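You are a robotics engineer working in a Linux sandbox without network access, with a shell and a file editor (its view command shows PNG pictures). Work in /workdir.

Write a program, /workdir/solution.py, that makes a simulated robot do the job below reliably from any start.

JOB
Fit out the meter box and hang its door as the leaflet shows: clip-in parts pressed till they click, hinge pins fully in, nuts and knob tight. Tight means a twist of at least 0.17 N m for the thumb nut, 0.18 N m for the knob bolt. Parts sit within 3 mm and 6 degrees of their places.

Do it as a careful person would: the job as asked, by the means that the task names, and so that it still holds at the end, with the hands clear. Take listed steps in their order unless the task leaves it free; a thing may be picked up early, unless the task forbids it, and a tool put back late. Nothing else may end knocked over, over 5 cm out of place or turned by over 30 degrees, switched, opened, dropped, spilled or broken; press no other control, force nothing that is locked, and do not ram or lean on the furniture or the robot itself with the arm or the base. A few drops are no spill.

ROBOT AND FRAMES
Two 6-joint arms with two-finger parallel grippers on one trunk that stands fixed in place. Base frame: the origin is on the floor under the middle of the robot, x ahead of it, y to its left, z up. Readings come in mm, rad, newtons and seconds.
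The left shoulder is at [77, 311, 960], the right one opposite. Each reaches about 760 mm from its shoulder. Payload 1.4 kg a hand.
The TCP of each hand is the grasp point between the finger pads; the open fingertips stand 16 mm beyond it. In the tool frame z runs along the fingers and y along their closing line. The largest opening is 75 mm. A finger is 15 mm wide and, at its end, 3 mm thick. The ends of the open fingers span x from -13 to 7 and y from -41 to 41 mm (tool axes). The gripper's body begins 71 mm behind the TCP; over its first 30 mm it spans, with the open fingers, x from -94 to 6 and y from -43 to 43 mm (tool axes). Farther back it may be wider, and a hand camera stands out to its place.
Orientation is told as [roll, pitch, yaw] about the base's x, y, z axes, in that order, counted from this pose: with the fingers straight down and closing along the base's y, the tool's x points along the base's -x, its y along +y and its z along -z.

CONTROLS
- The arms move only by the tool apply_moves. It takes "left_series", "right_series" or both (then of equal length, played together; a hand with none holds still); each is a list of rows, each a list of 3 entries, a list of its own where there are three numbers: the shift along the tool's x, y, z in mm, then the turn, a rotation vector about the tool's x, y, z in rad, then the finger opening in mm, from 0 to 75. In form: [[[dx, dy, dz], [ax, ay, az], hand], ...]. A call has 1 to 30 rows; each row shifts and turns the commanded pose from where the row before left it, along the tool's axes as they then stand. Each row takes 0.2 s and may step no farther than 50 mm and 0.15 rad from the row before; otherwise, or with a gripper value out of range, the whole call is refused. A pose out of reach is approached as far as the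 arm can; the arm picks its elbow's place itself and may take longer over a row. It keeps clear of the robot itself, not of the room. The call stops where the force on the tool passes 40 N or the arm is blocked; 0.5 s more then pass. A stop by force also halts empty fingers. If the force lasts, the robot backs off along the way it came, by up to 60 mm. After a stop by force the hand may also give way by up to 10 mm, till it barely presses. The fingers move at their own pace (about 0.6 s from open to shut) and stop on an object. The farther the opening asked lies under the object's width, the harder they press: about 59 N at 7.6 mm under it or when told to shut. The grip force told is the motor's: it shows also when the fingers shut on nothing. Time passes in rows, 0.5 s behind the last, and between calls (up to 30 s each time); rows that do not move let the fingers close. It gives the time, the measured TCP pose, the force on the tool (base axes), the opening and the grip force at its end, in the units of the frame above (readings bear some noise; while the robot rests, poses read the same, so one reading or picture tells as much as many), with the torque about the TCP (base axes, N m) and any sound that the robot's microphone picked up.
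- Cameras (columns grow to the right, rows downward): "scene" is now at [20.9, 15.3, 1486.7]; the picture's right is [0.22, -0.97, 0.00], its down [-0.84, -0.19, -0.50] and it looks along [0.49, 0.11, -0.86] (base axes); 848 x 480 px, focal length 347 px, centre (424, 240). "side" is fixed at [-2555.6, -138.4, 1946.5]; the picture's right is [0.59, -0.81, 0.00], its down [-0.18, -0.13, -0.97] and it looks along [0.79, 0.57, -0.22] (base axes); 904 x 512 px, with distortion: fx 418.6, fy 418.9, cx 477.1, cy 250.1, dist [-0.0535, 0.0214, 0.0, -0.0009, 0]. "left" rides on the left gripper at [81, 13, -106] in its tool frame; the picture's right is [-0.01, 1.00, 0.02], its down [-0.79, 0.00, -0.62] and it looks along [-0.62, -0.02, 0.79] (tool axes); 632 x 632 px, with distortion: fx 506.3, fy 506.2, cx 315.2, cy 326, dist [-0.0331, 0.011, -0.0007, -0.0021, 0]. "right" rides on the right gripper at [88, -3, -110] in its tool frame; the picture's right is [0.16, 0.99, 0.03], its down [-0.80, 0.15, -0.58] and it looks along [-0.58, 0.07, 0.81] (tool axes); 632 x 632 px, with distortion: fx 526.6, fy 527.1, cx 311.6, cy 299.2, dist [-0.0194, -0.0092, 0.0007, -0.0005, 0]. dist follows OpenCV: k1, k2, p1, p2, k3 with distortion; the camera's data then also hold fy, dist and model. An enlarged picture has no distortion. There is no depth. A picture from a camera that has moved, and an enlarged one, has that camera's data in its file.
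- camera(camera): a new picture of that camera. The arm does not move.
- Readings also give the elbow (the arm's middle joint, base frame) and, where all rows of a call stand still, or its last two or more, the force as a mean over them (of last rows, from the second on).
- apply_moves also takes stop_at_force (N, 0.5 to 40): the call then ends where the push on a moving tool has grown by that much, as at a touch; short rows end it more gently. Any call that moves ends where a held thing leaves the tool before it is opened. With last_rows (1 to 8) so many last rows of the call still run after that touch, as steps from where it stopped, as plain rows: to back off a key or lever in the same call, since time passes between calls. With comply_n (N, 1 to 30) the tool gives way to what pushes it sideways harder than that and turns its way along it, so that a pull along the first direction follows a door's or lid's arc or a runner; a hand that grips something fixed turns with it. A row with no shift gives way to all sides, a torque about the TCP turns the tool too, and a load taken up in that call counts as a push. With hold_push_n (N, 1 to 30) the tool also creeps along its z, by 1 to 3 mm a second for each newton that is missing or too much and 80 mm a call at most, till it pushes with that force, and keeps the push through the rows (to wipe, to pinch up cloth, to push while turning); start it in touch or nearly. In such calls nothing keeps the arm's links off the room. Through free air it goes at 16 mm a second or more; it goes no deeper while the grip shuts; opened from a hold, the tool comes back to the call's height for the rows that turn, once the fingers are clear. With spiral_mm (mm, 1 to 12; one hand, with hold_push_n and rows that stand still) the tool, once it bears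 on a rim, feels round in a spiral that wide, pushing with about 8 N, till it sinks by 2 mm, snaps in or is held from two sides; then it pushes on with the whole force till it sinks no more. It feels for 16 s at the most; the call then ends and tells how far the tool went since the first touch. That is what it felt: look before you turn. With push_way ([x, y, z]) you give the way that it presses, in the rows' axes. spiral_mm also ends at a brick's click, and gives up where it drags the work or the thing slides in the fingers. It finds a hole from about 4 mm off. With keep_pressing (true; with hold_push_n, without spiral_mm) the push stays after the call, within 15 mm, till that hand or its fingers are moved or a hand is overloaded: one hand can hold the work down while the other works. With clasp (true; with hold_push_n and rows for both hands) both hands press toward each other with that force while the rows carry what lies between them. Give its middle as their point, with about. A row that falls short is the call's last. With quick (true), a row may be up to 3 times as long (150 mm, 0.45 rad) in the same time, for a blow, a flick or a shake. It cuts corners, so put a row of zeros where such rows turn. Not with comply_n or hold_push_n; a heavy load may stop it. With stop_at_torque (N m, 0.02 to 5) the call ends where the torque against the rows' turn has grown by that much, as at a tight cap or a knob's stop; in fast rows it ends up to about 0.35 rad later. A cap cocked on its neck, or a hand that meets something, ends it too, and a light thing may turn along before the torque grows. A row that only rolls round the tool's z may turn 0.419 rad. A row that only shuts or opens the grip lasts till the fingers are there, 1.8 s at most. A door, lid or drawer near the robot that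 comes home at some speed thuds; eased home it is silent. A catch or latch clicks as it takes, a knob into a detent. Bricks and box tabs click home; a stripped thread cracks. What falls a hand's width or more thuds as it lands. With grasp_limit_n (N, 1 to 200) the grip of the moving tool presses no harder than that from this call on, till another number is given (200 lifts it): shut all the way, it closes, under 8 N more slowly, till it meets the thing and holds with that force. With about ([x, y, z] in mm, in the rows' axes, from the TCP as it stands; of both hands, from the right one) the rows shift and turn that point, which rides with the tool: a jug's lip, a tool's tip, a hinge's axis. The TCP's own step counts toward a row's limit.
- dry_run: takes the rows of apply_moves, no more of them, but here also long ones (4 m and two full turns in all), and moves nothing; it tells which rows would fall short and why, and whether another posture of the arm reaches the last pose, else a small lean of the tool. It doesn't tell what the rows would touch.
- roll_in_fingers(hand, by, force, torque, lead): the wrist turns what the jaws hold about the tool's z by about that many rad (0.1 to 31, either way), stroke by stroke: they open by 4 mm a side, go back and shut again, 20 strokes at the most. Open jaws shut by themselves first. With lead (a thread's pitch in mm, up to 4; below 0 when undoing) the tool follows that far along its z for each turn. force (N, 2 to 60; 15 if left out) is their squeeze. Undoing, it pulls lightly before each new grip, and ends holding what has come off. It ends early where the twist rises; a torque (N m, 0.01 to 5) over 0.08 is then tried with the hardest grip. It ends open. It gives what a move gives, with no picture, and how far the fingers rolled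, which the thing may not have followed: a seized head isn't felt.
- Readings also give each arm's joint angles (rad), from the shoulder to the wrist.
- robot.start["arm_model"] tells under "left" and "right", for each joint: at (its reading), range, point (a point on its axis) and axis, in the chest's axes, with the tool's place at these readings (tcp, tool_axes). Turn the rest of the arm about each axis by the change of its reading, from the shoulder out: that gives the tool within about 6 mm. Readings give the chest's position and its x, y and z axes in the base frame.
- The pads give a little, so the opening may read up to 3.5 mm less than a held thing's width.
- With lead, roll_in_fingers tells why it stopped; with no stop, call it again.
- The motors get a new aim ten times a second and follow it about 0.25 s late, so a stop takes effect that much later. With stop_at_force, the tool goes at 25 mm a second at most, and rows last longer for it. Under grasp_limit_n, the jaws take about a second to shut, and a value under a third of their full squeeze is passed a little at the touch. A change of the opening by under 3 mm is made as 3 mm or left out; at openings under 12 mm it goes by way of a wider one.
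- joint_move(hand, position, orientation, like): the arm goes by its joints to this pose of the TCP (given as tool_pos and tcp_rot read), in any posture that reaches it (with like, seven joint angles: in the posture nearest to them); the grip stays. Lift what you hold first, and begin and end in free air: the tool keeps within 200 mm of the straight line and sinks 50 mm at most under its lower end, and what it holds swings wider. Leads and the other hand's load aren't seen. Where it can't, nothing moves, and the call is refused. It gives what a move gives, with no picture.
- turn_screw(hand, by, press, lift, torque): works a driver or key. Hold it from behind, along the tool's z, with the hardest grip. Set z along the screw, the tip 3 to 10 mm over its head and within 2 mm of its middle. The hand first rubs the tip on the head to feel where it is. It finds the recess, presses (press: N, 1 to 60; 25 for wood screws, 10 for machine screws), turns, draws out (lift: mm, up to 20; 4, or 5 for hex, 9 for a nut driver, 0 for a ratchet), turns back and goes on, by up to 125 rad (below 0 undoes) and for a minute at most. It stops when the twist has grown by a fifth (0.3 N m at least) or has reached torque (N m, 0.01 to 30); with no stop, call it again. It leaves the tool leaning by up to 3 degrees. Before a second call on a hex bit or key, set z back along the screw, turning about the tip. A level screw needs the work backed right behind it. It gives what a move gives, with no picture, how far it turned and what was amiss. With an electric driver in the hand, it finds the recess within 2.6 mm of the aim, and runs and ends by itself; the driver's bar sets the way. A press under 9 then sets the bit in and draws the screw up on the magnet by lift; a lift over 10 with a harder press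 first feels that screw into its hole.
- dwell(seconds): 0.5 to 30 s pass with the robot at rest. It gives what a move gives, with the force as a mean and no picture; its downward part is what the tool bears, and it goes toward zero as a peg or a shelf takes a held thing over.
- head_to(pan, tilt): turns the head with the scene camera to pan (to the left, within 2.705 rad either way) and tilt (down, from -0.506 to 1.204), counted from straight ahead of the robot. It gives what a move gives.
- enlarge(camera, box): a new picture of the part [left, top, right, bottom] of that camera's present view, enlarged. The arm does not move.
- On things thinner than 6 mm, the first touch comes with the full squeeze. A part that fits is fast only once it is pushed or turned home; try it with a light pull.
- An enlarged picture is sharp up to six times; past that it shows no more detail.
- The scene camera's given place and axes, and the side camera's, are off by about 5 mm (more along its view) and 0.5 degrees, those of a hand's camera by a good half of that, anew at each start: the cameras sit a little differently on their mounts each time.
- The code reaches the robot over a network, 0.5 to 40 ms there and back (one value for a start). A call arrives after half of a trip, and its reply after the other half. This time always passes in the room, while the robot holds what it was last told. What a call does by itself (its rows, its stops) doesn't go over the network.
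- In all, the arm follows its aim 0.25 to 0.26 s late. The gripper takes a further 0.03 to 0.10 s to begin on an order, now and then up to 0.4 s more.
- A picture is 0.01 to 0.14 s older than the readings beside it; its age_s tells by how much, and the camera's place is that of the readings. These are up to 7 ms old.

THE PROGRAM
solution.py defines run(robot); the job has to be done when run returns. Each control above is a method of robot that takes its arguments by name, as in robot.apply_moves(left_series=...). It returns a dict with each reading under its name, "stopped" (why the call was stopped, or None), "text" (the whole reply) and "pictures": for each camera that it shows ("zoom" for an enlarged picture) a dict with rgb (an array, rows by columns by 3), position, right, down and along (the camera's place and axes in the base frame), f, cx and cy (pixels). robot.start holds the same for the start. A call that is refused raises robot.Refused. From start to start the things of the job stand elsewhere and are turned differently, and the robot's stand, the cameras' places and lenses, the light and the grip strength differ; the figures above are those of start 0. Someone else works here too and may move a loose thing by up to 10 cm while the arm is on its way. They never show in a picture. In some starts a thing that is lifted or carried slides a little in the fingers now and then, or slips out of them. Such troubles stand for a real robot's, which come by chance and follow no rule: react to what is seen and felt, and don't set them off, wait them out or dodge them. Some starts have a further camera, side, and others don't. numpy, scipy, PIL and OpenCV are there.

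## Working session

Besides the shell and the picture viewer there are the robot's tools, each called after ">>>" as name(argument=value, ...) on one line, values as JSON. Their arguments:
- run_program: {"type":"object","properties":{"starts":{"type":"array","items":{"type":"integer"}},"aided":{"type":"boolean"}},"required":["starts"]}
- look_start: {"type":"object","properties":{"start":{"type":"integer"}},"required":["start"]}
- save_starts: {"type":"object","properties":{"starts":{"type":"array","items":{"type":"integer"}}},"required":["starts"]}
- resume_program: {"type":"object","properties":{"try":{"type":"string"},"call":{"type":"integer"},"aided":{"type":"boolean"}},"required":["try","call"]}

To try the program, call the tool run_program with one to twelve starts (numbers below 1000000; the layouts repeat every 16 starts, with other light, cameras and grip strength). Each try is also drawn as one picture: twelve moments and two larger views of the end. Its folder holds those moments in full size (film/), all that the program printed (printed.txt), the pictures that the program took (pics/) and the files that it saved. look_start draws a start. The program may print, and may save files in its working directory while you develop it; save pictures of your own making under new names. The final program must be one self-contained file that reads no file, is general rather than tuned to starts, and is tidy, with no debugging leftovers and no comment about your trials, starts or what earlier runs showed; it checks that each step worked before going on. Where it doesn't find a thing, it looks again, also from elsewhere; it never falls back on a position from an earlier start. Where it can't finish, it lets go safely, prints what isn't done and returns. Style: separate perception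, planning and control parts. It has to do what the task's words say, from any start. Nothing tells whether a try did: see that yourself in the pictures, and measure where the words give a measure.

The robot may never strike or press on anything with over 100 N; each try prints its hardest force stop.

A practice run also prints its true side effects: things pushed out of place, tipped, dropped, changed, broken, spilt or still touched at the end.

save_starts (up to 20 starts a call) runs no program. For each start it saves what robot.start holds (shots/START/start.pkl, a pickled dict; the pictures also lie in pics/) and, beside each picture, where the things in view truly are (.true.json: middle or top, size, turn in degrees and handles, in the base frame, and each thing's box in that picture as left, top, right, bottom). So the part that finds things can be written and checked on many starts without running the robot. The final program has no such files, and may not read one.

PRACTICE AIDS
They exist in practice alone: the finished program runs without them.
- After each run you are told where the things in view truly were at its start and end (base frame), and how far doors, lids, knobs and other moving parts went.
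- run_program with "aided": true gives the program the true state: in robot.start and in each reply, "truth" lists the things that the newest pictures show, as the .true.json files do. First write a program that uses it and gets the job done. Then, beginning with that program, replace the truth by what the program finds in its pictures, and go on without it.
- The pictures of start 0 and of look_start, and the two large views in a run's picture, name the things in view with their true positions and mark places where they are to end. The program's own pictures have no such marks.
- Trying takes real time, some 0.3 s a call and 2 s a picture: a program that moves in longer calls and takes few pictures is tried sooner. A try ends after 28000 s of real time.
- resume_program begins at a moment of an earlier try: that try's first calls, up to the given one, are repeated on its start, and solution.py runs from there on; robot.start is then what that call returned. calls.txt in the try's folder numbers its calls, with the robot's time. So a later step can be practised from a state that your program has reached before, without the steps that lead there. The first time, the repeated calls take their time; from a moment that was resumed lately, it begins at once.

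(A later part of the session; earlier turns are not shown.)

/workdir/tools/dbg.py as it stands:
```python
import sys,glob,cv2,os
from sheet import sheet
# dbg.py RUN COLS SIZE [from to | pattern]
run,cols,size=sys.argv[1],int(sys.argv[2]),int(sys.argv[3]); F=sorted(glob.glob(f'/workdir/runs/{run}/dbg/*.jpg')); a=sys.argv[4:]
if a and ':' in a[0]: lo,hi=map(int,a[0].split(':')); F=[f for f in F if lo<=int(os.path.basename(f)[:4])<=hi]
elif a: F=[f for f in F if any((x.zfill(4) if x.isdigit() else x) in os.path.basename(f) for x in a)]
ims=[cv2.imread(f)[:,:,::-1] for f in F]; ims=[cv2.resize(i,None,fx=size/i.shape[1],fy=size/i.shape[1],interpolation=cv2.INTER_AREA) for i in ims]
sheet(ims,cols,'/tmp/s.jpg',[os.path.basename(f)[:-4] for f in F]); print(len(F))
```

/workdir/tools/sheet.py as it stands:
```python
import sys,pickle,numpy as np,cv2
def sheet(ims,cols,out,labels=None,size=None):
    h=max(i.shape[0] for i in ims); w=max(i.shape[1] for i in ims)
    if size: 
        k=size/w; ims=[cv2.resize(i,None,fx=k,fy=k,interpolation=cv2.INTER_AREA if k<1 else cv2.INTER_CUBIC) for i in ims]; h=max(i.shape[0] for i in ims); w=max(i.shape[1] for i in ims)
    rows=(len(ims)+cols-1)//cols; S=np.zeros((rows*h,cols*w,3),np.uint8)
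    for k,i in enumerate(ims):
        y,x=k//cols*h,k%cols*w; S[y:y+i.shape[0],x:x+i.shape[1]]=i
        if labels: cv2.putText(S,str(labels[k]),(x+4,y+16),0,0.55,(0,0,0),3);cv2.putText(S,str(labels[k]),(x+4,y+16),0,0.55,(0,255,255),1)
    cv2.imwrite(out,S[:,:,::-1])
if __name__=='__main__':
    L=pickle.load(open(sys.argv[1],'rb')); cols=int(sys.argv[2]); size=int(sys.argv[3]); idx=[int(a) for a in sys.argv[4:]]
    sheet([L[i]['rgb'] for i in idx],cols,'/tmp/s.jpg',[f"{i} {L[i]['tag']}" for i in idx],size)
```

>>> run_program(starts=[0,5,1,2], aided=true)

```text
start 0: the program ran to its end; ended at 534 s after 363 calls; force stops 0; side effects: meter parts board hangs over the edge; picture: runs/032_start0/film.png
truly, at the start (base frame, mm): fuse board middle [674.0, -261.0, 766.0], turned -65.0 degrees; case door middle [596.0, 370.0, 777.0], turned 91.0 degrees; hinge pin middle [406.0, 432.0, 778.0], turned 88.0 degrees; hinge pin middle [451.0, 433.0, 778.0], turned 88.0 degrees; cable grommet middle [404.0, 174.0, 765.0], turned 21.0 degrees; cable grommet middle [435.0, 106.0, 765.0], turned -2.0 degrees; earth grommet middle [362.0, 326.0, 751.0], turned 11.0 degrees; thumb nut middle [435.0, -105.0, 765.0], turned -48.0 degrees; thumb nut middle [365.0, -47.0, 750.0], turned -156.0 degrees; fuse carrier middle [415.0, 53.0, 764.0], turned 134.0 degrees; fuse carrier middle [418.0, -298.0, 764.0], turned 118.0 degrees; fuse carrier middle [450.0, -220.0, 764.0], turned 36.0 degrees; neutral link middle [390.0, -278.0, 766.0], turned 59.0 degrees; main switch middle [485.0, -316.0, 766.0], turned -151.0 degrees; electric meter middle [533.0, -130.0, 773.0], turned 119.0 degrees; terminal cover middle [519.0, -252.0, 765.0], turned -75.0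 degrees
truly, at the end (base frame, mm): fuse board middle [584.0, -261.0, 766.0], turned -65.0 degrees; case door middle [478.0, 73.0, 834.0], turned -89.0 degrees; hinge pin middle [448.0, 260.0, 762.0], turned -179.0 degrees; cable grommet middle [312.0, 174.0, 765.0], turned 21.0 degrees; cable grommet middle [343.0, 106.0, 765.0], turned -2.0 degrees; earth grommet middle [328.0, 220.0, 765.0], turned -82.0 degrees; thumb nut middle [344.0, -105.0, 765.0], turned -48.0 degrees; thumb nut middle [378.0, 242.0, 765.0], turned 140.0 degrees; fuse carrier middle [324.0, 53.0, 764.0], turned 135.0 degrees; fuse carrier middle [328.0, -299.0, 764.0], turned 120.0 degrees; fuse carrier middle [360.0, -220.0, 764.0], turned 38.0 degrees; neutral link middle [332.0, -10.0, 766.0], turned -150.0 degrees; main switch middle [395.0, -317.0, 766.0], turned -153.0 degrees; electric meter middle [442.0, -130.0, 773.0], turned 119.0 degrees; terminal cover middle [429.0, -252.0, 765.0], turned -75.0 degrees; sight window middle [351.0, 286.0, 763.0], turned -134.0 degrees
[264 426s] TROUBLE no grasp takes the hinge pin to its place
[362 529s] FAILED 15 hinge pin no grasp takes the hinge pin to its place
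[363 534s] done 488s real

start 5: the program ran to its end; ended at 590 s after 316 calls; force stops 0; side effects: meter parts board hangs over the edge; picture: runs/032_start5/film.png
truly, at the start (base frame, mm): fuse board middle [758.0, -153.0, 766.0], turned -96.0 degrees; case door middle [632.0, 409.0, 777.0], turned -88.0 degrees; hinge pin middle [421.0, 473.0, 778.0], turned 98.0 degrees; hinge pin middle [468.0, 478.0, 778.0], turned 98.0 degrees; cable grommet middle [456.0, -94.0, 765.0], turned -158.0 degrees; earth grommet middle [444.0, -169.0, 751.0], turned 135.0 degrees; thumb nut middle [432.0, 187.0, 765.0], turned -39.0 degrees; thumb nut middle [414.0, 96.0, 752.0], turned -25.0 degrees; fuse carrier middle [494.0, -2.0, 764.0], turned -177.0 degrees; fuse carrier middle [517.0, -142.0, 772.0], turned -16.0 degrees; fuse carrier middle [567.0, -296.0, 772.0], turned 25.0 degrees; neutral link middle [517.0, -222.0, 766.0], turned -142.0 degrees; main switch middle [624.0, -275.0, 776.0], turned 2.0 degrees; electric meter middle [607.0, -92.0, 773.0], turned 61.0 degrees; terminal cover middle [582.0, -203.0, 765.0], turned 57.0 degrees; sight window middle [427.0, 565.0, 758.0], turned 150.0 degrees
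truly, at the end (base frame, mm): fuse board middle [624.0, -161.0, 766.0], turned -95.0 degrees; case door middle [485.0, 102.0, 837.0], turned -84.0 degrees; hinge pin middle [353.0, -84.0, 762.0], turned 121.0 degrees; hinge pin middle [576.0, 234.0, 830.0], turned 9.0 degrees; cable grommet middle [378.0, -300.0, 765.0], turned 128.0 degrees; cable grommet middle [343.0, 261.0, 765.0], turned 21.0 degrees; earth grommet middle [354.0, -207.0, 765.0], turned -103.0 degrees; thumb nut middle [291.0, 173.0, 765.0], turned -39.0 degrees; thumb nut middle [334.0, 90.0, 765.0], turned -138.0 degrees; fuse carrier middle [357.0, -15.0, 764.0], turned -175.0 degrees; fuse carrier middle [382.0, -154.0, 772.0], turned -15.0 degrees; fuse carrier middle [435.0, -308.0, 772.0], turned 26.0 degrees; neutral link middle [384.0, -235.0, 766.0], turned -141.0 degrees; main switch middle [492.0, -285.0, 776.0], turned 3.0 degrees; electric meter middle [472.0, -103.0, 773.0], turned 62.0 degrees; terminal cover middle [449.0, -214.0, 765.0], turned 59.0 degrees
[225 418s] TROUBLE the hinge pin is no longer where it was
[314 583s] FAILED 15 hinge pin no hinge pin is to be seen
[316 590s] done 486s real

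start 1: the program ran to its end; ended at 623 s after 378 calls; force stops 0; side effects: meter knob on the floor; meter parts board hangs over the edge; picture: runs/032_start1/film.png
truly, at the start (base frame, mm): fuse board middle [657.0, -399.0, 758.0], turned 86.0 degrees; case door middle [671.0, 209.0, 769.0], turned 77.0 degrees; hinge pin middle [506.0, 290.0, 770.0], turned 86.0 degrees; hinge pin middle [551.0, 284.0, 770.0], turned 12.0 degrees; cable grommet middle [402.0, -128.0, 743.0], turned 7.0 degrees; cable grommet middle [567.0, -241.0, 757.0], turned -157.0 degrees; earth grommet middle [420.0, -52.0, 743.0], turned 128.0 degrees; thumb nut middle [521.0, 109.0, 757.0], turned -51.0 degrees; thumb nut middle [372.0, -370.0, 743.0], turned -119.0 degrees; fuse carrier middle [416.0, -246.0, 756.0], turned 112.0 degrees; fuse carrier middle [397.0, -404.0, 756.0], turned -43.0 degrees; fuse carrier middle [473.0, -385.0, 756.0], turned 53.0 degrees; neutral link middle [435.0, -420.0, 758.0], turned 77.0 degrees; main switch middle [518.0, -460.0, 768.0], turned 56.0 degrees; electric meter middle [525.0, -312.0, 765.0], turned -149.0 degrees; terminal cover middle [547.0, -399.0, 757.0], turned 106.0 degrees
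truly, at the end (base frame, mm): fuse board middle [492.0, -76.0, 777.0], turned -99.0 degrees; case door middle [533.0, 222.0, 769.0], turned 75.0 degrees; hinge pin middle [369.0, 307.0, 770.0], turned 169.0 degrees; hinge pin middle [414.0, 300.0, 770.0], turned -8.0 degrees; cable grommet middle [304.0, -232.0, 757.0], turned -70.0 degrees; cable grommet middle [416.0, -225.0, 757.0], turned -159.0 degrees; earth grommet middle [369.0, 187.0, 757.0], turned 37.0 degrees; thumb nut middle [380.0, 126.0, 757.0], turned -53.0 degrees; thumb nut middle [293.0, -287.0, 757.0], turned -179.0 degrees; fuse carrier middle [338.0, 14.0, 764.0], turned -153.0 degrees; fuse carrier middle [331.0, -49.0, 764.0], turned 178.0 degrees; fuse carrier middle [317.0, -366.0, 756.0], turned 57.0 degrees; neutral link middle [279.0, -401.0, 758.0], turned 76.0 degrees; main switch middle [528.0, 3.0, 790.0], turned 81.0 degrees; electric meter middle [499.0, -50.0, 788.0], turned -98.0 degrees; terminal cover middle [470.0, -46.0, 786.0], turned -99.0 degrees
[314 519s] TROUBLE the terminal cover does not enter its seat
[378 623s] done 598s real

start 2: the program ran to its end; ended at 761 s after 454 calls; force stops 0; side effects: meter switch is still touched; meter parts board hangs over the edge; picture: runs/032_start2/film.png
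truly, at the start (base frame, mm): fuse board middle [636.0, -176.0, 764.0], turned -89.0 degrees; case door middle [568.0, 402.0, 775.0], turned 91.0 degrees; hinge pin middle [383.0, 464.0, 776.0], turned 90.0 degrees; hinge pin middle [429.0, 466.0, 776.0], turned 90.0 degrees; cable grommet middle [352.0, 235.0, 750.0], turned -92.0 degrees; cable grommet middle [344.0, 182.0, 752.0], turned -85.0 degrees; earth grommet middle [354.0, 59.0, 748.0], turned -165.0 degrees; thumb nut middle [362.0, -36.0, 748.0], turned 102.0 degrees; thumb nut middle [391.0, -80.0, 762.0], turned -62.0 degrees; fuse carrier middle [526.0, -334.0, 761.0], turned 3.0 degrees; fuse carrier middle [420.0, -281.0, 761.0], turned -63.0 degrees; fuse carrier middle [474.0, -251.0, 769.0], turned 132.0 degrees; neutral link middle [430.0, -218.0, 764.0], turned 0.0 degrees; main switch middle [484.0, -302.0, 763.0], turned 38.0 degrees; electric meter middle [513.0, -98.0, 771.0], turned 176.0 degrees; sight window middle [367.0, 291.0, 761.0], turned 83.0 degrees
truly, at the end (base frame, mm): fuse board middle [494.0, 105.0, 783.0], turned -86.0 degrees; case door middle [472.0, 400.0, 775.0], turned 93.0 degrees; hinge pin middle [285.0, 458.0, 776.0], turned 5.0 degrees; hinge pin middle [331.0, 462.0, 776.0], turned 5.0 degrees; cable grommet middle [310.0, 250.0, 763.0], turned -58.0 degrees; cable grommet middle [321.0, 180.0, 763.0], turned 84.0 degrees; earth grommet middle [335.0, -43.0, 763.0], turned -34.0 degrees; thumb nut middle [347.0, 268.0, 762.0], turned 52.0 degrees; thumb nut middle [341.0, -177.0, 762.0], turned -56.0 degrees; fuse carrier middle [327.0, 8.0, 769.0], turned 151.0 degrees; fuse carrier middle [342.0, -286.0, 761.0], turned -63.0 degrees; fuse carrier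 middle [394.0, -252.0, 769.0], turned 125.0 degrees; neutral link middle [351.0, -222.0, 764.0], turned 2.0 degrees; main switch middle [209.0, 462.0, 981.0], turned -61.0 degrees; electric meter middle [430.0, -100.0, 771.0], turned 177.0 degrees; terminal cover middle [465.0, -278.0, 762.0], turned 180.0 degrees
[129 260s] TROUBLE the cable grommet is no longer where it was
[259 496s] TROUBLE the fingers shut to 0.0 mm on the 50.1 mm of the fuse board
[342 617s] TROUBLE the move was stopped: stopped in row 5 (right hand): the held thing left the tool; the commanded pose is now t
[452 753s] FAILED 10 main switch the main switch does not enter its seat
[454 760s] done 603s real
```

```bash
cd /workdir && awk '/CHECKPOINT pulled/{f=1} f' runs/032_start0/log.txt | grep -v "confirm\|   find" | cut -c1-170 | head -90
```

```text
[139 251s] CHECKPOINT pulled
[141 257s]    sight 0.66 n58 [-1.2  0.6 -0.7] [ 0.1  0.3 -0. ]
[141 257s]    part case door 0.72 n411 [-0.1  2.2 -2.2] [0.2 0.5 0.3]
[147 269s]    home [-1.2 -0.9 -1.9]
[150 272s]    load 0.68 n384 [ 0.1 -0.   1.3] [ 0.2 -0.3  0.1] w 11.0
[150 272s] pick case door left 9.4 reads 11.0 lean 8 grip 58.6 tip [  1.  -11.2  21.9] plan [  1.3 -11.3  25.2]
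[153 283s]    sight 0.77 n22 [ 3. -1.  1.] [-0.2 -0.6  0.1]
[153 283s]    load 0.66 n379 [ 0.2  0.2 -0.2] [-0.2  0.1 -0.1] w 11.0
[153 283s]   off [ 0.8 -2.6 15. ] [-0.5  0.1 -0.5] lean 7
[155 284s]    sight 0.71 n27 [ 1.4 -1.1  0.8] [-0.2 -0.3  0. ]
[155 284s]    load 0.67 n380 [ 0. -0. -0.] [-0.1 -0.1 -0.1] w 11.0
[155 284s]   off [ 0.8  3.2 15.4] [ 0.5 -0.2 -0.1] lean 7
[157 286s]    sight 0.67 n35 [0.6 0.6 0.9] [ 0.3 -0.2 -0.5]
[157 286s]    load 0.67 n377 [-0. -0. -0.] [ 0.4  0.2 -0. ] w 11.0
[157 286s]   off [ 4.2 -0.6  9.3] [ 0.  -0.1  0.1] lean 8
[157 286s]   misfit [9.6 4.3]
[159 288s]    sight 0.65 n39 [1.3 0.  1.5] [ 0.1 -0.3 -0.2]
[159 288s]    load 0.67 n377 [-0. -0. -0.] [-0. -0. -0.] w 11.0
[159 288s]   off [ 1.  -0.6 10.7] [-0.4 -0.1 -0.2] lean 8
[161 290s]    sight 0.50 n63 [ 0.7 -0.7  0.2] [-0.2 -0.1  0.1]
[161 290s]    load 0.67 n372 [ 0. -0.  0.] [-0.4 -0.2 -0. ] w 11.0
[161 290s]   off [-0.6 -0.1  0.4] [-0.4 -0.2  0.1] lean 7
[161 290s]   misfit [1.4 0.6]
[162 291s]    push 6 [-0.5  0.  -1.1] [-0.2, 0.9, 4.7]
[163 291s]    sight 0.53 n56 [ 0.2 -0.8 -0.4] [-0.2 -0.   0. ]
[163 291s]    load 0.67 n372 [-0.  0. -0.] [-0.1  0.  -0. ] w 11.0
[163 291s]   off [ 0.3  0.1 -0.4] [-0.4 -0.5  0.1] lean 8
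[163 291s]   misfit [1.4 0.3]
[167 296s] CHECKPOINT 13 case door
[167 296s] STEP 13 case door ok
[170 306s]    sight 0.58 n496 [-3.7 -0.9 -0. ] [-0.2  0.7 -0.1]
[170 306s]    part hinge pin 0.42 n108 [ 0.4 -0.1 -0. ] [ 0.1 -0.1  0.7]
[174 315s]    home [-0.5  1.4  0.2]
[177 318s]    load 0.42 n102 [-0.4  1.4 -0. ] [-0.4  0.   0.7] w 9.0
[177 318s] pick hinge pin left 10.3 reads 9.0 lean 30 grip 59.1 tip [-0.8  0.3 48. ] plan [ 0.   0.  49.3]
[179 321s]    sight 0.56 n143 [-1.6  0.4 -0.1] [-0.1 -0.  -0.1]
[179 321s]    load 0.48 n110 [ 0.5 -0.   0.2] [-0.5 -0.  -0.6] w 9.0
[179 321s]   off [-16.2  -4.8  -4.6] [-1.4 -0.3 -0.5] lean 32
[181 322s]    sight 0.51 n179 [-0.6  0.8 -0.5] [ 0.1 -0.1  0. ]
[181 322s]    load 0.45 n110 [ 0.1 -0.   0. ] [-0.2  0.  -0.2] w 9.0
[181 322s]   off [-45.9  -3.4  -1.6] [-0.7 -0.4 -0.7] lean 33
[183 324s]    sight 0.52 n224 [-0.2  0.7 -0.2] [-0.1 -0.2  0.1]
[183 324s]    load 0.49 n71 [ 0.1 -0.   0. ] [ 0.   0.  -0.2] w 9.0
[183 324s]   off [-25.9  -0.8   0.8] [ 0.1 -0.6 -1.2] lean 33
[183 324s]   misfit [26.   1.1]
[185 327s]    sight 0.61 n173 [-0.5 -0.6 -0.1] [-0.1 -0.2 -0.1]
[185 327s]    load 0.39 n30 [-0. -0.  0.] [ 0.7 -0.   0.2] w 9.0
[185 327s]   off [-0.  -0.2  0.6] [-0.4 -0.4 -0.2] lean 33
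[185 327s]   misfit [0.1 0.7]
[189 332s] CHECKPOINT 14 hinge pin
[189 332s] STEP 14 hinge pin ok
[191 336s]    sight 0.56 n494 [-2.6  1.4 -0.3] [0.2 0.4 0. ]
[191 336s]    part hinge pin 0.39 n117 [-0.6  0.2 -0.1] [-0.2 -0.2 -0.4]
[193 339s]    home [-1.2 -0.5 -0.2]
[196 342s]    load 0.40 n116 [0.1 1.3 0.1] [-0.3 -0.  -0.4] w 9.0
[196 342s] pick hinge pin left 10.3 reads 9.0 lean 8 grip 59.0 tip [-2.3 -0.1 48.3] plan [-2.  0. 49.]
[198 346s]    sight 0.62 n422 [ 0.   0.4 -0.7] [0.  0.  0.1]
[198 346s]    load 0.47 n116 [ 0.2 -0.   0. ] [-0.7 -0.   0.4] w 9.0
[198 346s]   off [-0.3 -1.5 28.1] [-0.5 -0.9  0.1] lean 2
[203 352s]    sight 0.58 n270 [-0.9  0.1 -0.4] [ 0.1  0.2 -0.1]
[203 352s]    part hinge pin 0.34 n122 [-0.7 -0.1 -0.8] [-1.3 -0.2 -1. ]
[205 353s]    sight 0.61 n237 [-0.3 -0.2 -0.3] [ 0.   0.1 -0.1]
[205 353s]    part hinge pin 0.35 n121 [ 0.1  0.5 -0.6] [-0.9 -0.2  0.1]
[209 362s]    home [-0.3 -0.6 -0.8]
[212 365s]    load 0.41 n115 [-0.   1.7  0.7] [-2.2  0.   0.2] w 9.0
[212 365s] pick hinge pin left 10.3 reads 9.0 lean 4 grip 59.5 tip [-1.6  0.1 47.7] plan [ 0.  -0.  49.3]
[214 366s]    sight 0.61 n500 [-0.8  0.3 -0.5] [0.  0.2 0. ]
[214 366s]    load 0.46 n116 [ 0.3 -0.   0. ] [-0.8  0.  -0.4] w 9.0
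[214 366s]   off [ 1.9 -1.1 30.2] [-0.2 -1.1 -0.6] lean 1
[219 372s]    sight 0.58 n287 [-0.2 -0.2 -0.2] [ 0.1  0.1 -0.1]
[219 372s]    part hinge pin 0.40 n103 [-1.1  0.2 -0.7] [-1.4 -0.2 -1. ]
[221 374s]    sight 0.62 n216 [-0.3 -0.  -0.2] [ 0.   0.  -0.1]
[221 374s]    part hinge pin 0.40 n96 [ 0.1  0.6 -0.4] [-0.6 -0.2 -0.1]
[225 383s]    home [-0.   1.8 -0.2]
[228 386s]    load 0.42 n119 [ 0.3  0.6 -0.2] [ 4.3 -0.3  0.1] w 8.8
[228 386s] pick hinge pin left 10.3 reads 8.8 lean 4 grip 59.2 tip [-1.3 -0.3 50.1] plan [ 0.  -0.  49.3]
[230 387s]    sight 0.63 n332 [-1.1 -0.3 -0.6] [-0.   0.2 -0.1]
[230 387s]    load 0.42 n113 [ 0.  -0.2 -0.1] [ 1.7 -0.2  0. ] w 8.8
[230 387s]   off [-0.4 -2.4 25.3] [-0.2  1.9  0. ] lean 6
[235 393s]    sight 0.60 n184 [-1.   0.1 -0.4] [0.  0.2 0. ]
[235 393s]    part hinge pin 0.34 n48 [-1.4 -1.8 -0.3] [-0.6  0.1 -2.1]
[237 394s]    sight 0.61 n245 [-0.2  0.3 -0.2] [ 0.1  0.1 -0.1]
[237 394s]    part hinge pin 0.41 n54 [ 0.4  0.5 -0. ] [-0.6  0.   0.1]
[238 396s]    home [-1.3  0.6  0.1]
[241 399s]    load 0.40 n119 [ 0.3 -0.7 -0.5] [ 4.8 -0.3 -0.4] w 8.8
[241 399s] pick hinge pin left 10.3 reads 8.8 lean 3 grip 58.6 tip [ 0.3 -0.3 50.2] plan [ 0.  -0.  49.3]
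[243 400s]    sight 0.62 n340 [-1.2 -0.2 -0.3] [-0.   0.2  0. ]
[243 400s]    load 0.41 n113 [ 0.1 -0.2 -0.1] [ 1.4 -0.1  0.1] w 8.8
[243 400s]   off [ 0.1 -1.7 26.8] [-0.5  1.4  0.1] lean 7
[248 406s]    sight 0.57 n185 [-1.2 -0.4 -0.2] [-0.   0.2 -0. ]
```

View /workdir/runs/032_start0/film.png

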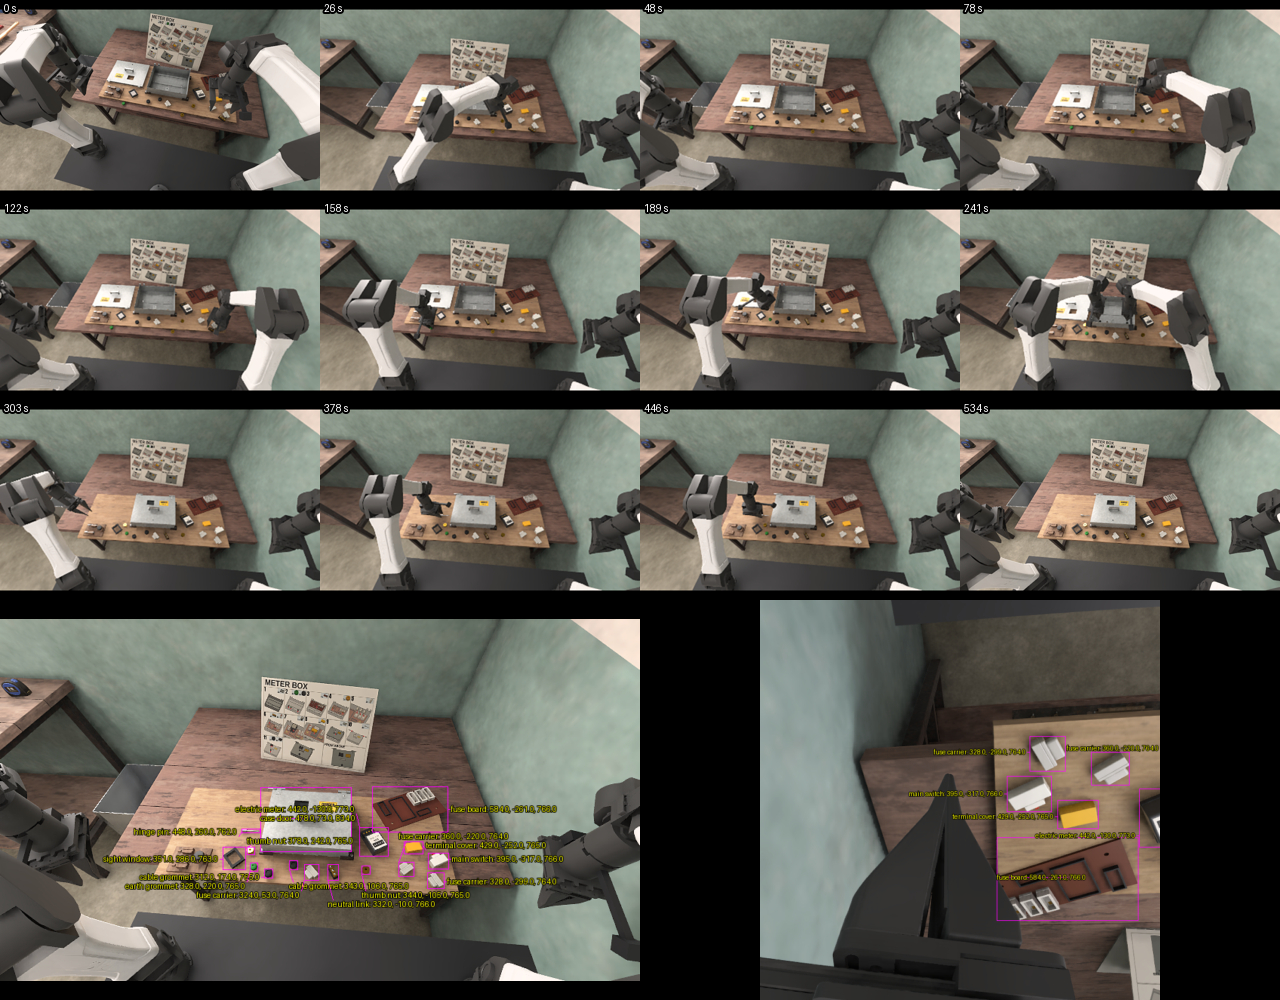

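```bash
cd /workdir && awk '/CHECKPOINT pulled/{f=1} f' runs/032_start5/log.txt | grep -v "confirm\|   sight\|   load" | cut -c1-150 | head -48; cd tools; python3 dbg.py 032_start5 4 320 180:230
```

```text
[159 306s] CHECKPOINT pulled
[161 311s]    part case door 0.70 n331 [0.8 0.9 0.1] [0.1 0.1 0. ]
[163 314s]    home [-0.2 -0.2 -0.9]
[166 317s] pick case door left 66.7 reads 67.0 lean 7 grip 50.0 tip [ -0.  -10.9  22.4] plan [  0.  -10.9  23.5]
[168 322s]   off [-3.4 -1.5 12.7] [-0.8  0.7 -0.1] lean 6
[170 324s]   off [ 0.6 -0.4 15.4] [-0.4 -0.  -0.2] lean 7
[172 326s]   off [1.6 0.7 0.8] [ 0.2 -0.2 -0. ] lean 7
[172 326s]   misfit [1.5 1.7]
[173 327s]    push 7 [ 0.4 -0.9  0.1] [2.5, -2.7, 6.6]
[174 327s]   off [1.2 0.2 0.2] [-0.  -0.4  0.1] lean 7
[174 327s]   misfit [1.1 1.2]
[178 333s] CHECKPOINT 13 case door
[178 333s] STEP 13 case door ok
[181 341s]    part hinge pin 0.35 n101 [-0.9  0.1 -0.5] [ 0.3 -0.   1.1]
[184 346s]    home [-0.2 -1.4 -0.3]
[187 349s] pick hinge pin left 10.7 reads 9.6 lean 30 grip 49.7 tip [-0.3 -0.9 49.4] plan [ 0.   0.  51.3]
[189 353s]   off [-23.1  -2.9  -4.8] [-0.5  0.7 -0.3] lean 31
[191 354s]   off [-50.8  -0.5  -1.3] [-0.2 -0.4 -0.3] lean 31
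[193 356s]   off [-42.5   0.6   0.7] [0.4 0.1 0.2] lean 31
[193 356s]   misfit [42.6  0.9]
[195 358s]   off [-47.4  -1.2  -3.7] [-0.2  0.5 -0. ] lean 31
[197 360s]   off [-28.2  -0.8  -0.5] [ 0.2  0.4 -1. ] lean 32
[197 360s]   misfit [28.3  0.9]
[199 363s]   off [-0.5 -0.  -0.2] [-0.1 -0.7 -0.2] lean 34
[199 363s]   misfit [0.6 0.2]
[203 368s] CHECKPOINT 14 hinge pin
[203 368s] STEP 14 hinge pin ok
[205 373s]    part hinge pin 0.39 n117 [-0.9  0.3 -0.1] [0.4 0.2 0.5]
[207 376s]    home [-0.6 -0.3 -0.4]
[210 379s] pick hinge pin left 10.7 reads 9.6 lean 7 grip 49.9 tip [-2.8  0.1 51.2] plan [-2.  0. 51.]
[214 393s]   off [-7.2  5.1 27.5] [1.4 2.  0.3] lean 4
[219 400s]    part hinge pin 0.48 n139 [ 0.7  0.7 -1.3] [ 0.8 -0.3  0.6]
[223 412s]    jig 0.67 n900 [ 0.4 -1.1  0. ] [ 0.  0. -0.] [475.59  96.33 766.82  -1.47   0.98]
[225 418s]    part hinge pin 0.30 n114 [-1.8  1.6 -0.6] [ 0.1  0.  -0.4]
[225 418s]    find hinge pin [(0.3, array([ 847., -103.,  746.]))]
[225 418s] TROUBLE the hinge pin is no longer where it was
[225 418s] persist:2457 fit:2251 bring:2130 pick:2027 look_at:2078 
[235 427s]    jig 0.60 n1200 [0.  0.4 0. ] [ 0.   0.  -0.1] [475.6   96.83 766.82  -1.47   0.98]
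[247 427s]    find hinge pin [(0.25, array([347., -88., 759.]))]
[247 427s] survey missing ['hinge pin']
[249 435s]    find hinge pin [(0.21, array([343., -91., 759.]))]
[251 441s]    find hinge pin [(0.25, array([346., -89., 759.]))]
[253 447s]    find hinge pin [(0.14, array([280., 246., 759.]))]
[255 454s]    find hinge pin [(0.08, array([295., -54., 756.]))]
[257 458s]    find hinge pin [(0.2, array([281., 538., 746.]))]
[259 464s]    find hinge pin [(0.14, array([248., 437., 759.]))]
[261 469s]    find hinge pin [(0.12, array([268., 392., 767.]))]
[264 474s]    find hinge pin [(0.15, array([241., 510., 759.]))]
13
```

View /tmp/s.jpg

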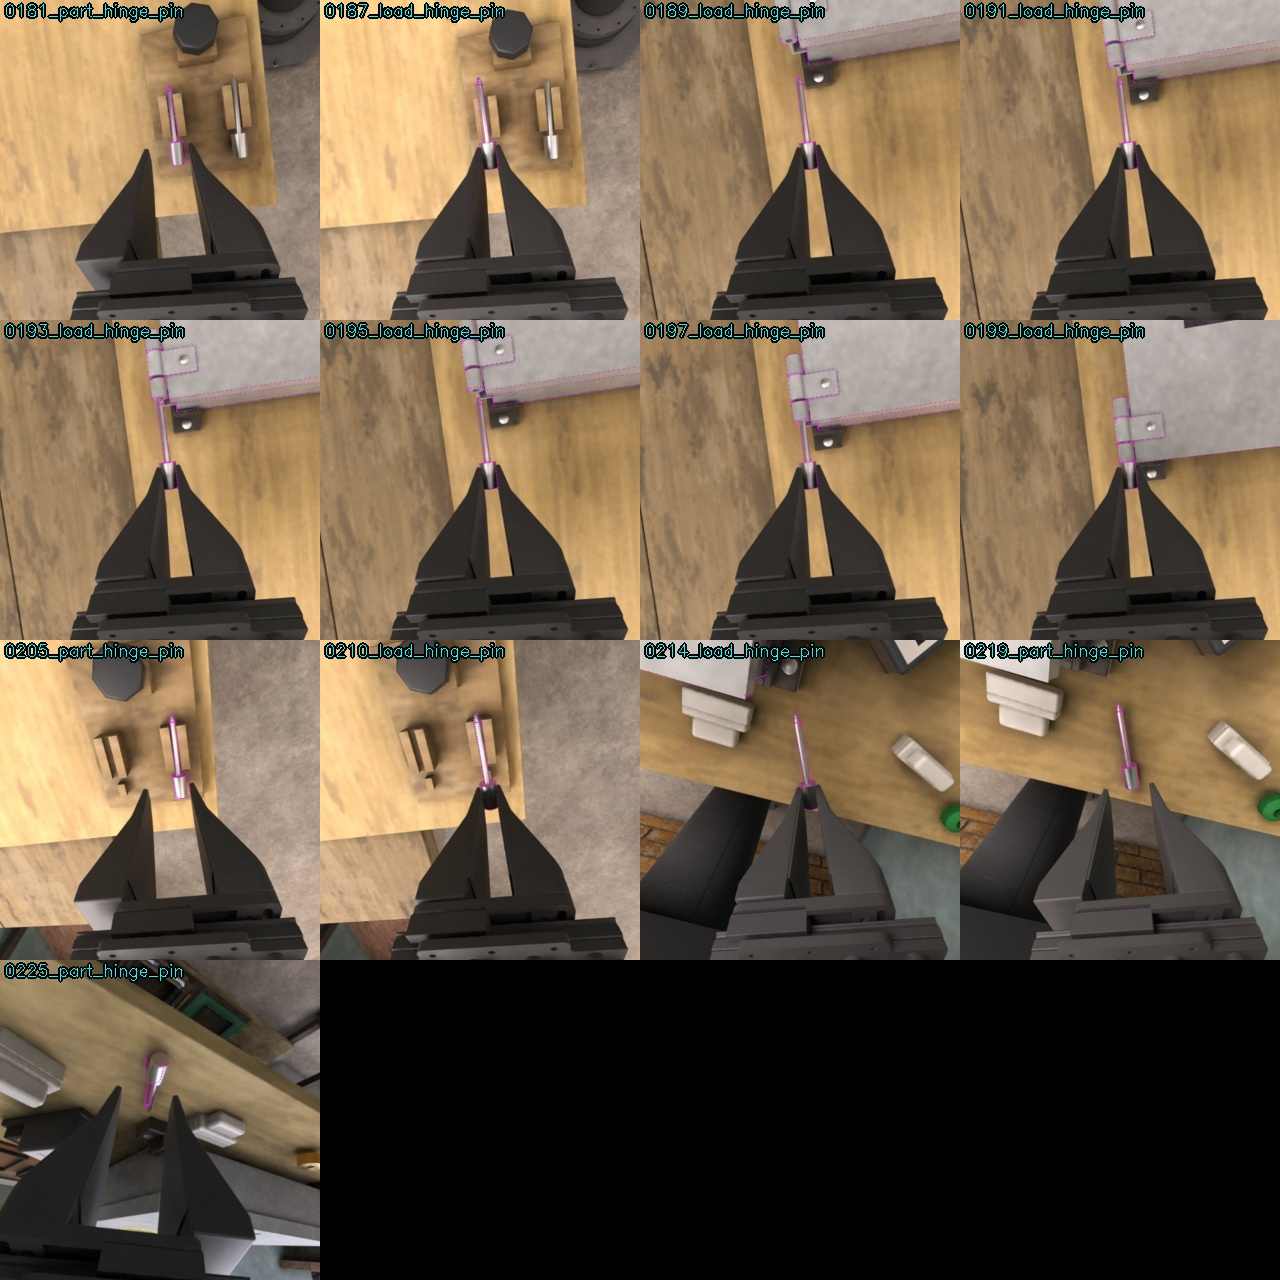

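```bash
cd /workdir && grep -v "confirm\|   sight\|   load\|  off\|push" runs/032_start1/log.txt | cut -c1-130 | head -100
```

```text
[53 90s]    find case door [(0.51, array([674., 217., 767.]))]
[53 90s]    find fuse board [(0.68, array([ 667., -390.,  756.]))]
[53 90s]    find electric meter [(0.58, array([ 534., -304.,  763.]))]
[53 90s]    find sight window [(0.74, array([480.,  92., 753.]))]
[53 90s]    find main switch [(0.63, array([ 529., -452.,  765.]))]
[53 90s]    find terminal cover [(0.7, array([ 557., -391.,  754.]))]
[53 90s]    find fuse carrier [(0.68, array([ 483., -377.,  753.])), (0.59, array([ 425., -239.,  753.])), (0.53, array([ 408., -3
[53 90s]    find neutral link [(0.59, array([ 446., -414.,  756.]))]
[53 90s]    find cable grommet [(0.74, array([ 577., -233.,  755.])), (0.55, array([ 410., -122.,  742.]))]
[53 90s]    find earth grommet [(0.76, array([426., -47., 742.]))]
[53 90s]    find thumb nut [(0.69, array([ 382., -364.,  741.])), (0.68, array([526., 115., 754.]))]
[53 90s]    find knob bolt [(0.19, array([ 410., -289.,  753.]))]
[53 90s] survey missing ['knob bolt']
[53 90s] CHECKPOINT bearings
[56 118s]    part fuse carrier 0.62 n210 [-0.6 -5.6  1.4] [-0.2 -0.1  0.1]
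[59 124s]    home [ 0.  -0.4 -1.3]
[62 126s] pick fuse carrier left 28.1 reads 26.9 lean 45 grip 51.3 tip [ 1.8 -0.5 21.9] plan [ 0.   0.  22.5]
[69 139s]    part fuse carrier 0.69 n132 [-1.1 -0.5 -1. ] [-1.9  1.5 -0.7]
[73 152s]    jig 0.62 n1200 [-0.1  0.1  0. ] [ 0.  0. -0.] [622.76 -77.65 757.71  -1.68   0.94]
[75 156s]    part fuse carrier 0.69 n200 [ 0.5 -1.  -1.8] [-0.8 -1.2 -0.3]
[78 161s]    home [-0.3  1.2 -1. ]
[81 165s] pick fuse carrier right 39.3 reads 38.5 lean 14 grip 50.5 tip [ 1.5 -0.2  5.8] plan [0.  0.  7.5]
[89 180s]    part fuse carrier 0.72 n121 [ 0.6 -0.  -0.9] [0.1 1.4 0.2]
[92 188s]    part cable grommet 0.66 n176 [ 0.8  0.4 -0.7] [0.2 0.8 0. ]
[96 197s]    home [-0.5 -0.6 -1.4]
[99 200s] pick cable grommet right 24.0 reads 22.7 lean 1 grip 50.6 tip [-0.5 -0.   3.2] plan [0.  0.  5.1]
[106 209s]    part cable grommet 0.82 n176 [-0.   0.  -0.4] [ 0.9  0.2 -0.2]
[109 214s]    jig 0.62 n1200 [0.  0.1 0. ] [ 0.  0. -0.] [622.79 -77.58 757.71  -1.68   0.94]
[112 222s]    part earth grommet 0.79 n130 [-1.2  0.1  1.1] [0.  0.3 1.4]
[114 225s]    home [ 0.7  0.9 -0.8]
[117 228s] pick earth grommet left 19.7 reads 17.6 lean 22 grip 51.1 tip [ 1.7 -0.1  3.7] plan [ 1.5 -0.   5.4]
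[124 240s]    part earth grommet 0.79 n130 [0.8 1.  1.3] [ 0.1 -0.1  0.2]
[127 247s]    jig 0.62 n1200 [ 0. -0.  0.] [ 0.  0. -0.] [622.8  -77.58 757.71  -1.68   0.94]
[129 251s]    part thumb nut 0.56 n102 [ 0.9 -1.8 -1.1] [-0.2  0.4 -0.9]
[132 256s]    home [-0.9 -0.2 -1.2]
[135 259s] pick thumb nut right 21.1 reads 20.3 lean 7 grip 50.9 tip [-1.2  0.6  3.9] plan [ 0.5 -0.3  6.3]
[142 268s]    part thumb nut 0.68 n102 [-0.2 -0.7 -1.5] [ 0.3  0.1 -1. ]
[161 306s] NOTE heard: thud, thud
[187 338s]    jig 0.61 n1200 [-0.1  0.   0. ] [ 0.  0. -0.] [474.98 -65.17 757.71  -1.71   0.94]
[187 338s] CHECKPOINT pulled
[189 344s]    part fuse board 0.67 n500 [ 2.3 -1.8 -1.6] [0.1 0.2 0.2]
[196 359s]    home [-1.6  1.  -2.3]
[199 361s] pick fuse board right 48.8 reads 49.9 lean 15 grip 50.9 tip [29.5 23.9  7.6] plan [28.8 23.9 10.8]
[206 376s]   misfit [0.5 1.1]
[208 378s]   misfit [0.3 0.8]
[212 382s] CHECKPOINT 3 fuse board
[212 382s] STEP 3 fuse board ok
[215 392s]    part main switch 0.73 n186 [1.1 0.  0.3] [0.3 0.4 0.6]
[217 395s]    home [-0.3 -0.2 -1.3]
[220 398s] pick main switch right 16.8 reads 16.1 lean 29 grip 50.3 tip [-0.2  0.2 19.1] plan [ 0.  -1.  20.7]
[227 409s]   misfit [1.9 1.5]
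[230 413s] NOTE heard: snap
[234 419s] CHECKPOINT 10 main switch
[234 419s] STEP 10 main switch ok
[236 426s]    part electric meter 0.58 n500 [ 3.4  0.8 -1.2] [-0.6  0.  -0.4]
[238 428s]    home [-0.4  0.3  0.3]
[241 431s] pick electric meter right 57.0 reads 56.8 lean 22 grip 50.7 tip [-1.9 14.7 20.7] plan [-1.5 14.5 20.6]
[248 444s]   misfit [0.5 1.6]
[251 447s] NOTE heard: snap
[255 453s] CHECKPOINT 11 electric meter
[255 453s] STEP 11 electric meter ok
[257 459s]    part terminal cover 0.68 n124 [ 2.6 -1.  -0.4] [0.1 0.4 0.6]
[261 466s]    home [-1.2 -0.1 -1.4]
[264 470s] pick terminal cover right 45.5 reads 44.9 lean 29 grip 51.1 tip [-0.2 -0.   4.7] plan [ 0.  -1.   6.6]
[270 480s]   misfit [11.1  1.8]
[274 484s]   misfit [7.9 1. ]
[278 487s]   misfit [8.  0.5]
[282 491s]   misfit [7.9 0.7]
[286 494s]   misfit [7.6 0.9]
[290 498s]   misfit [7.7 0.7]
[294 501s]   misfit [10.6  2.1]
[298 505s]   misfit [9.9 2.8]
[302 508s]   misfit [7.7 0.8]
[306 512s]   misfit [7.7 0.8]
[310 515s]   misfit [10.2  0.9]
[314 519s]   misfit [10.7  2.8]
[314 519s] TROUBLE the terminal cover does not enter its seat
[314 519s] persist:2457 fit:2252 enter:2285 
[331 538s]    jig 0.51 n1200 [0.4 0.1 0. ] [ 0.   0.  -0.1] [474.24 -66.21 757.71  -1.71   0.94]
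[340 538s]    find knob bolt [(0.15, array([428., 399., 743.]))]
[340 538s] survey missing ['knob bolt']
[342 547s]    find knob bolt [(0.16, array([ 275., -145.,  752.]))]
[344 552s]    find knob bolt [(0.16, array([392., 150., 762.]))]
[346 557s]    find knob bolt [(0.26, array([407., 219., 761.]))]
[348 564s]    find knob bolt [(0.19, array([416.,  86., 771.]))]
[350 569s]    find knob bolt [(0.28, array([424., 399., 743.]))]
[352 575s]    find knob bolt [(0.56, array([656.,  67., 744.]))]
[355 581s]    jig 0.55 n1200 [ 0.  -0.2  0. ] [0.  0.  0.1] [474.25 -66.41 757.71  -1.71   0.94]
[357 587s]    part terminal cover 0.84 n124 [ 0.6  3.1 -0.2] [-0.4  0.3 -0.1]
[361 595s]    home [-1.3 -0.4 -1.5]
[364 598s] pick terminal cover right 45.5 reads 44.8 lean 22 grip 51.1 tip [ 0.  -0.1  6. ] plan [0.  0.  8.4]
[371 609s]   misfit [0.6 0.7]
[373 612s] NOTE heard: snap
[377 617s] CHECKPOINT 12 terminal cover
[377 617s] STEP 12 terminal cover ok
[378 623s] CHECKPOINT end
[378 623s] done 598s real
```

View /workdir/runs/032_start1/film.png

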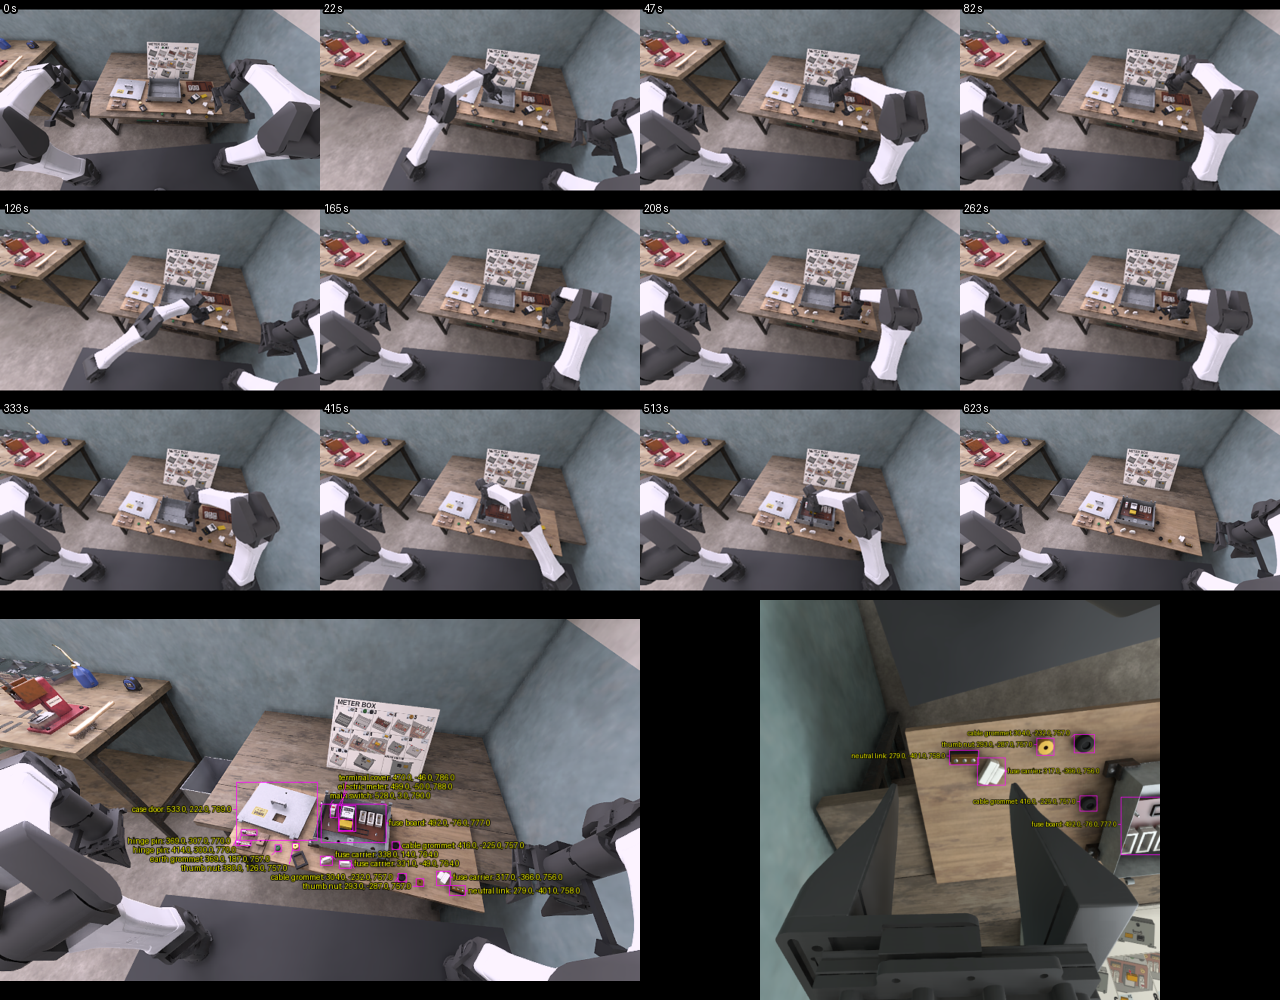

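```bash
cd /workdir && ls runs/032_start1/pics | sed -n 1,40p | tr '\n' ' '; python3 -c "
import cv2
i=cv2.imread('runs/032_start1/dbg/0053_survey.jpg'); print(i.shape); cv2.imwrite('/tmp/s.jpg',i)"
```

```text
000_left.json 000_left.png 000_right.json 000_right.png 000_scene.json 000_scene.png 004_scene.json 004_scene.png 005_zoom.json 005_zoom.png 006_zoom.json 006_zoom.png 007_zoom.json 007_zoom.png 008_zoom.json 008_zoom.png 009_zoom.json 009_zoom.png 010_zoom.json 010_zoom.png 013_left.json 013_left.png 015_left.json 015_left.png 018_left.json 018_left.png 021_left.json 021_left.png 023_left.json 023_left.png 026_left.json 026_left.png 029_left.json 029_left.png 035_right.json 035_right.png 037_right.json 037_right.png 040_right.json 040_right.png (714, 1266, 3)
```

View /tmp/s.jpg

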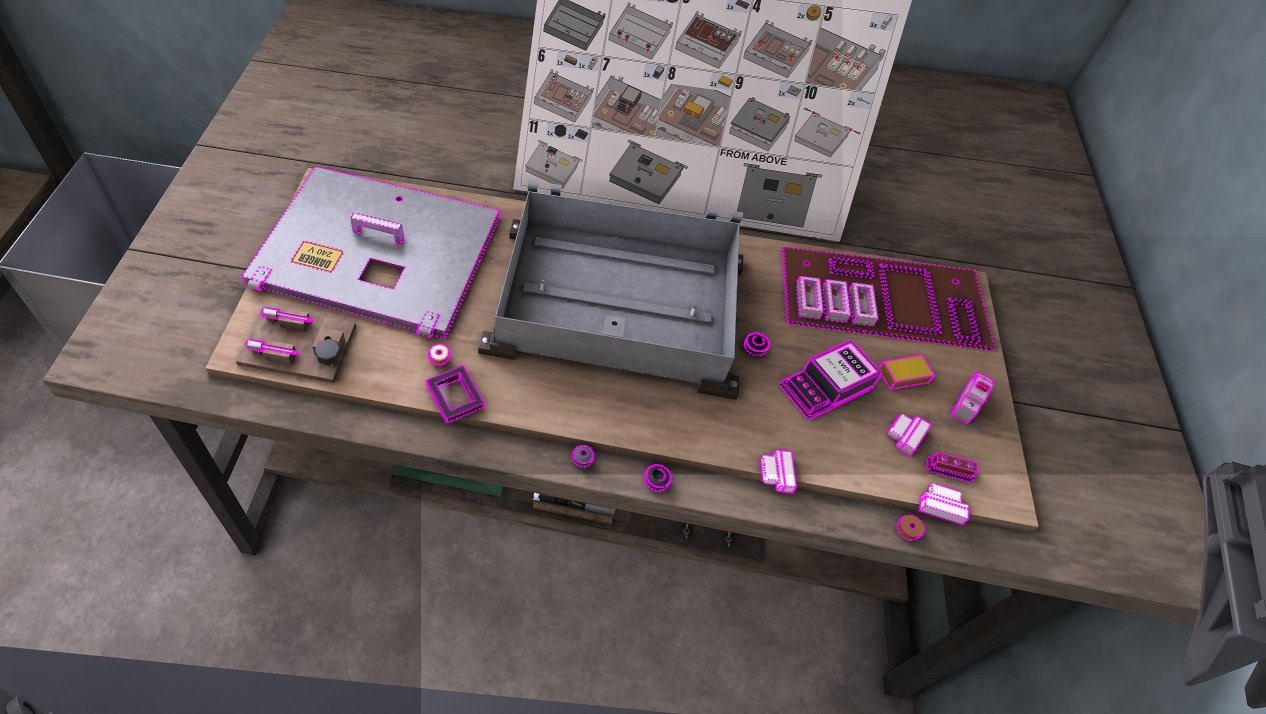

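```bash
cd /workdir && grep -h "confirm" runs/032_start*/log.txt | grep "^\[[45][0-9] " ; cd tools; python3 dbg.py 032_start1 4 320 117:124; cp /tmp/s.jpg /tmp/a.jpg; ls ../runs/032_start1/film; python3 -c "
import cv2,glob,numpy as np
F=sorted(glob.glob('/workdir/runs/032_start1/pics/1[45]*left.png'));print(F)
a=cv2.imread('/tmp/a.jpg'); b=cv2.resize(cv2.imread(F[0]),(320,320)); a[:320,960:1280]=b; cv2.imwrite('/tmp/s.jpg',a)"
```

```text
[57 96s]    confirm [429. 370. 783.] 0.56 n136 [-0.8  0.1 -0. ] [ 0.2  4.4 -0.6]
[57 96s]    confirm [407. 426. 777.] 0.46 n116 [-0.2  0.1 -0. ] [-1.   0.3 -0. ]
[57 96s]    confirm [452. 426. 777.] 0.46 n115 [-0.2  0.2 -0. ] [-1.6 -0.  -0.3]
[53 90s]    confirm [525. 237. 773.] 0.07 n120 [ 3.  -0.8  0.1] [0.8 2.  0.4]
[53 90s]    confirm [508. 294. 767.] 0.47 n118 [-0.2  0.2 -0. ] [-1.9  0.6  0. ]
[53 90s]    confirm [553. 289. 767.] 0.45 n118 [-0.   0.1 -0. ] [-0.8  0.9 -0.2]
[52 96s]    confirm [394. 411. 780.] 0.56 n136 [-0.4 -0.4  0. ] [-2.6  3.7 -0.1]
[52 96s]    confirm [368. 467. 774.] 0.48 n115 [-0.   0.1 -0. ] [-1.7  0.1  0.3]
[52 96s]    confirm [414. 469. 774.] 0.43 n116 [-0.   0.1 -0. ] [-1.8  0.2  0.3]
[51 98s]    confirm [450. 410. 783.] 0.55 n136 [-0.5 -0.1  0. ] [-0.2  3.3  1.7]
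[51 98s]    confirm [422. 466. 777.] 0.52 n116 [-0.1  0.1 -0. ] [-1.9  0.5 -0.2]
[51 98s]    confirm [468. 470. 777.] 0.51 n114 [-0.1  0.  -0. ] [-2.2  0.8 -0.4]
3
00_0s.png
01_22s.png
02_47s.png
03_82s.png
04_126s.png
05_165s.png
06_208s.png
07_262s.png
08_333s.png
09_415s.png
10_513s.png
11_623s.png
['/workdir/runs/032_start1/pics/141_left.png', '/workdir/runs/032_start1/pics/144_left.png', '/workdir/runs/032_start1/pics/149_left.png']
```

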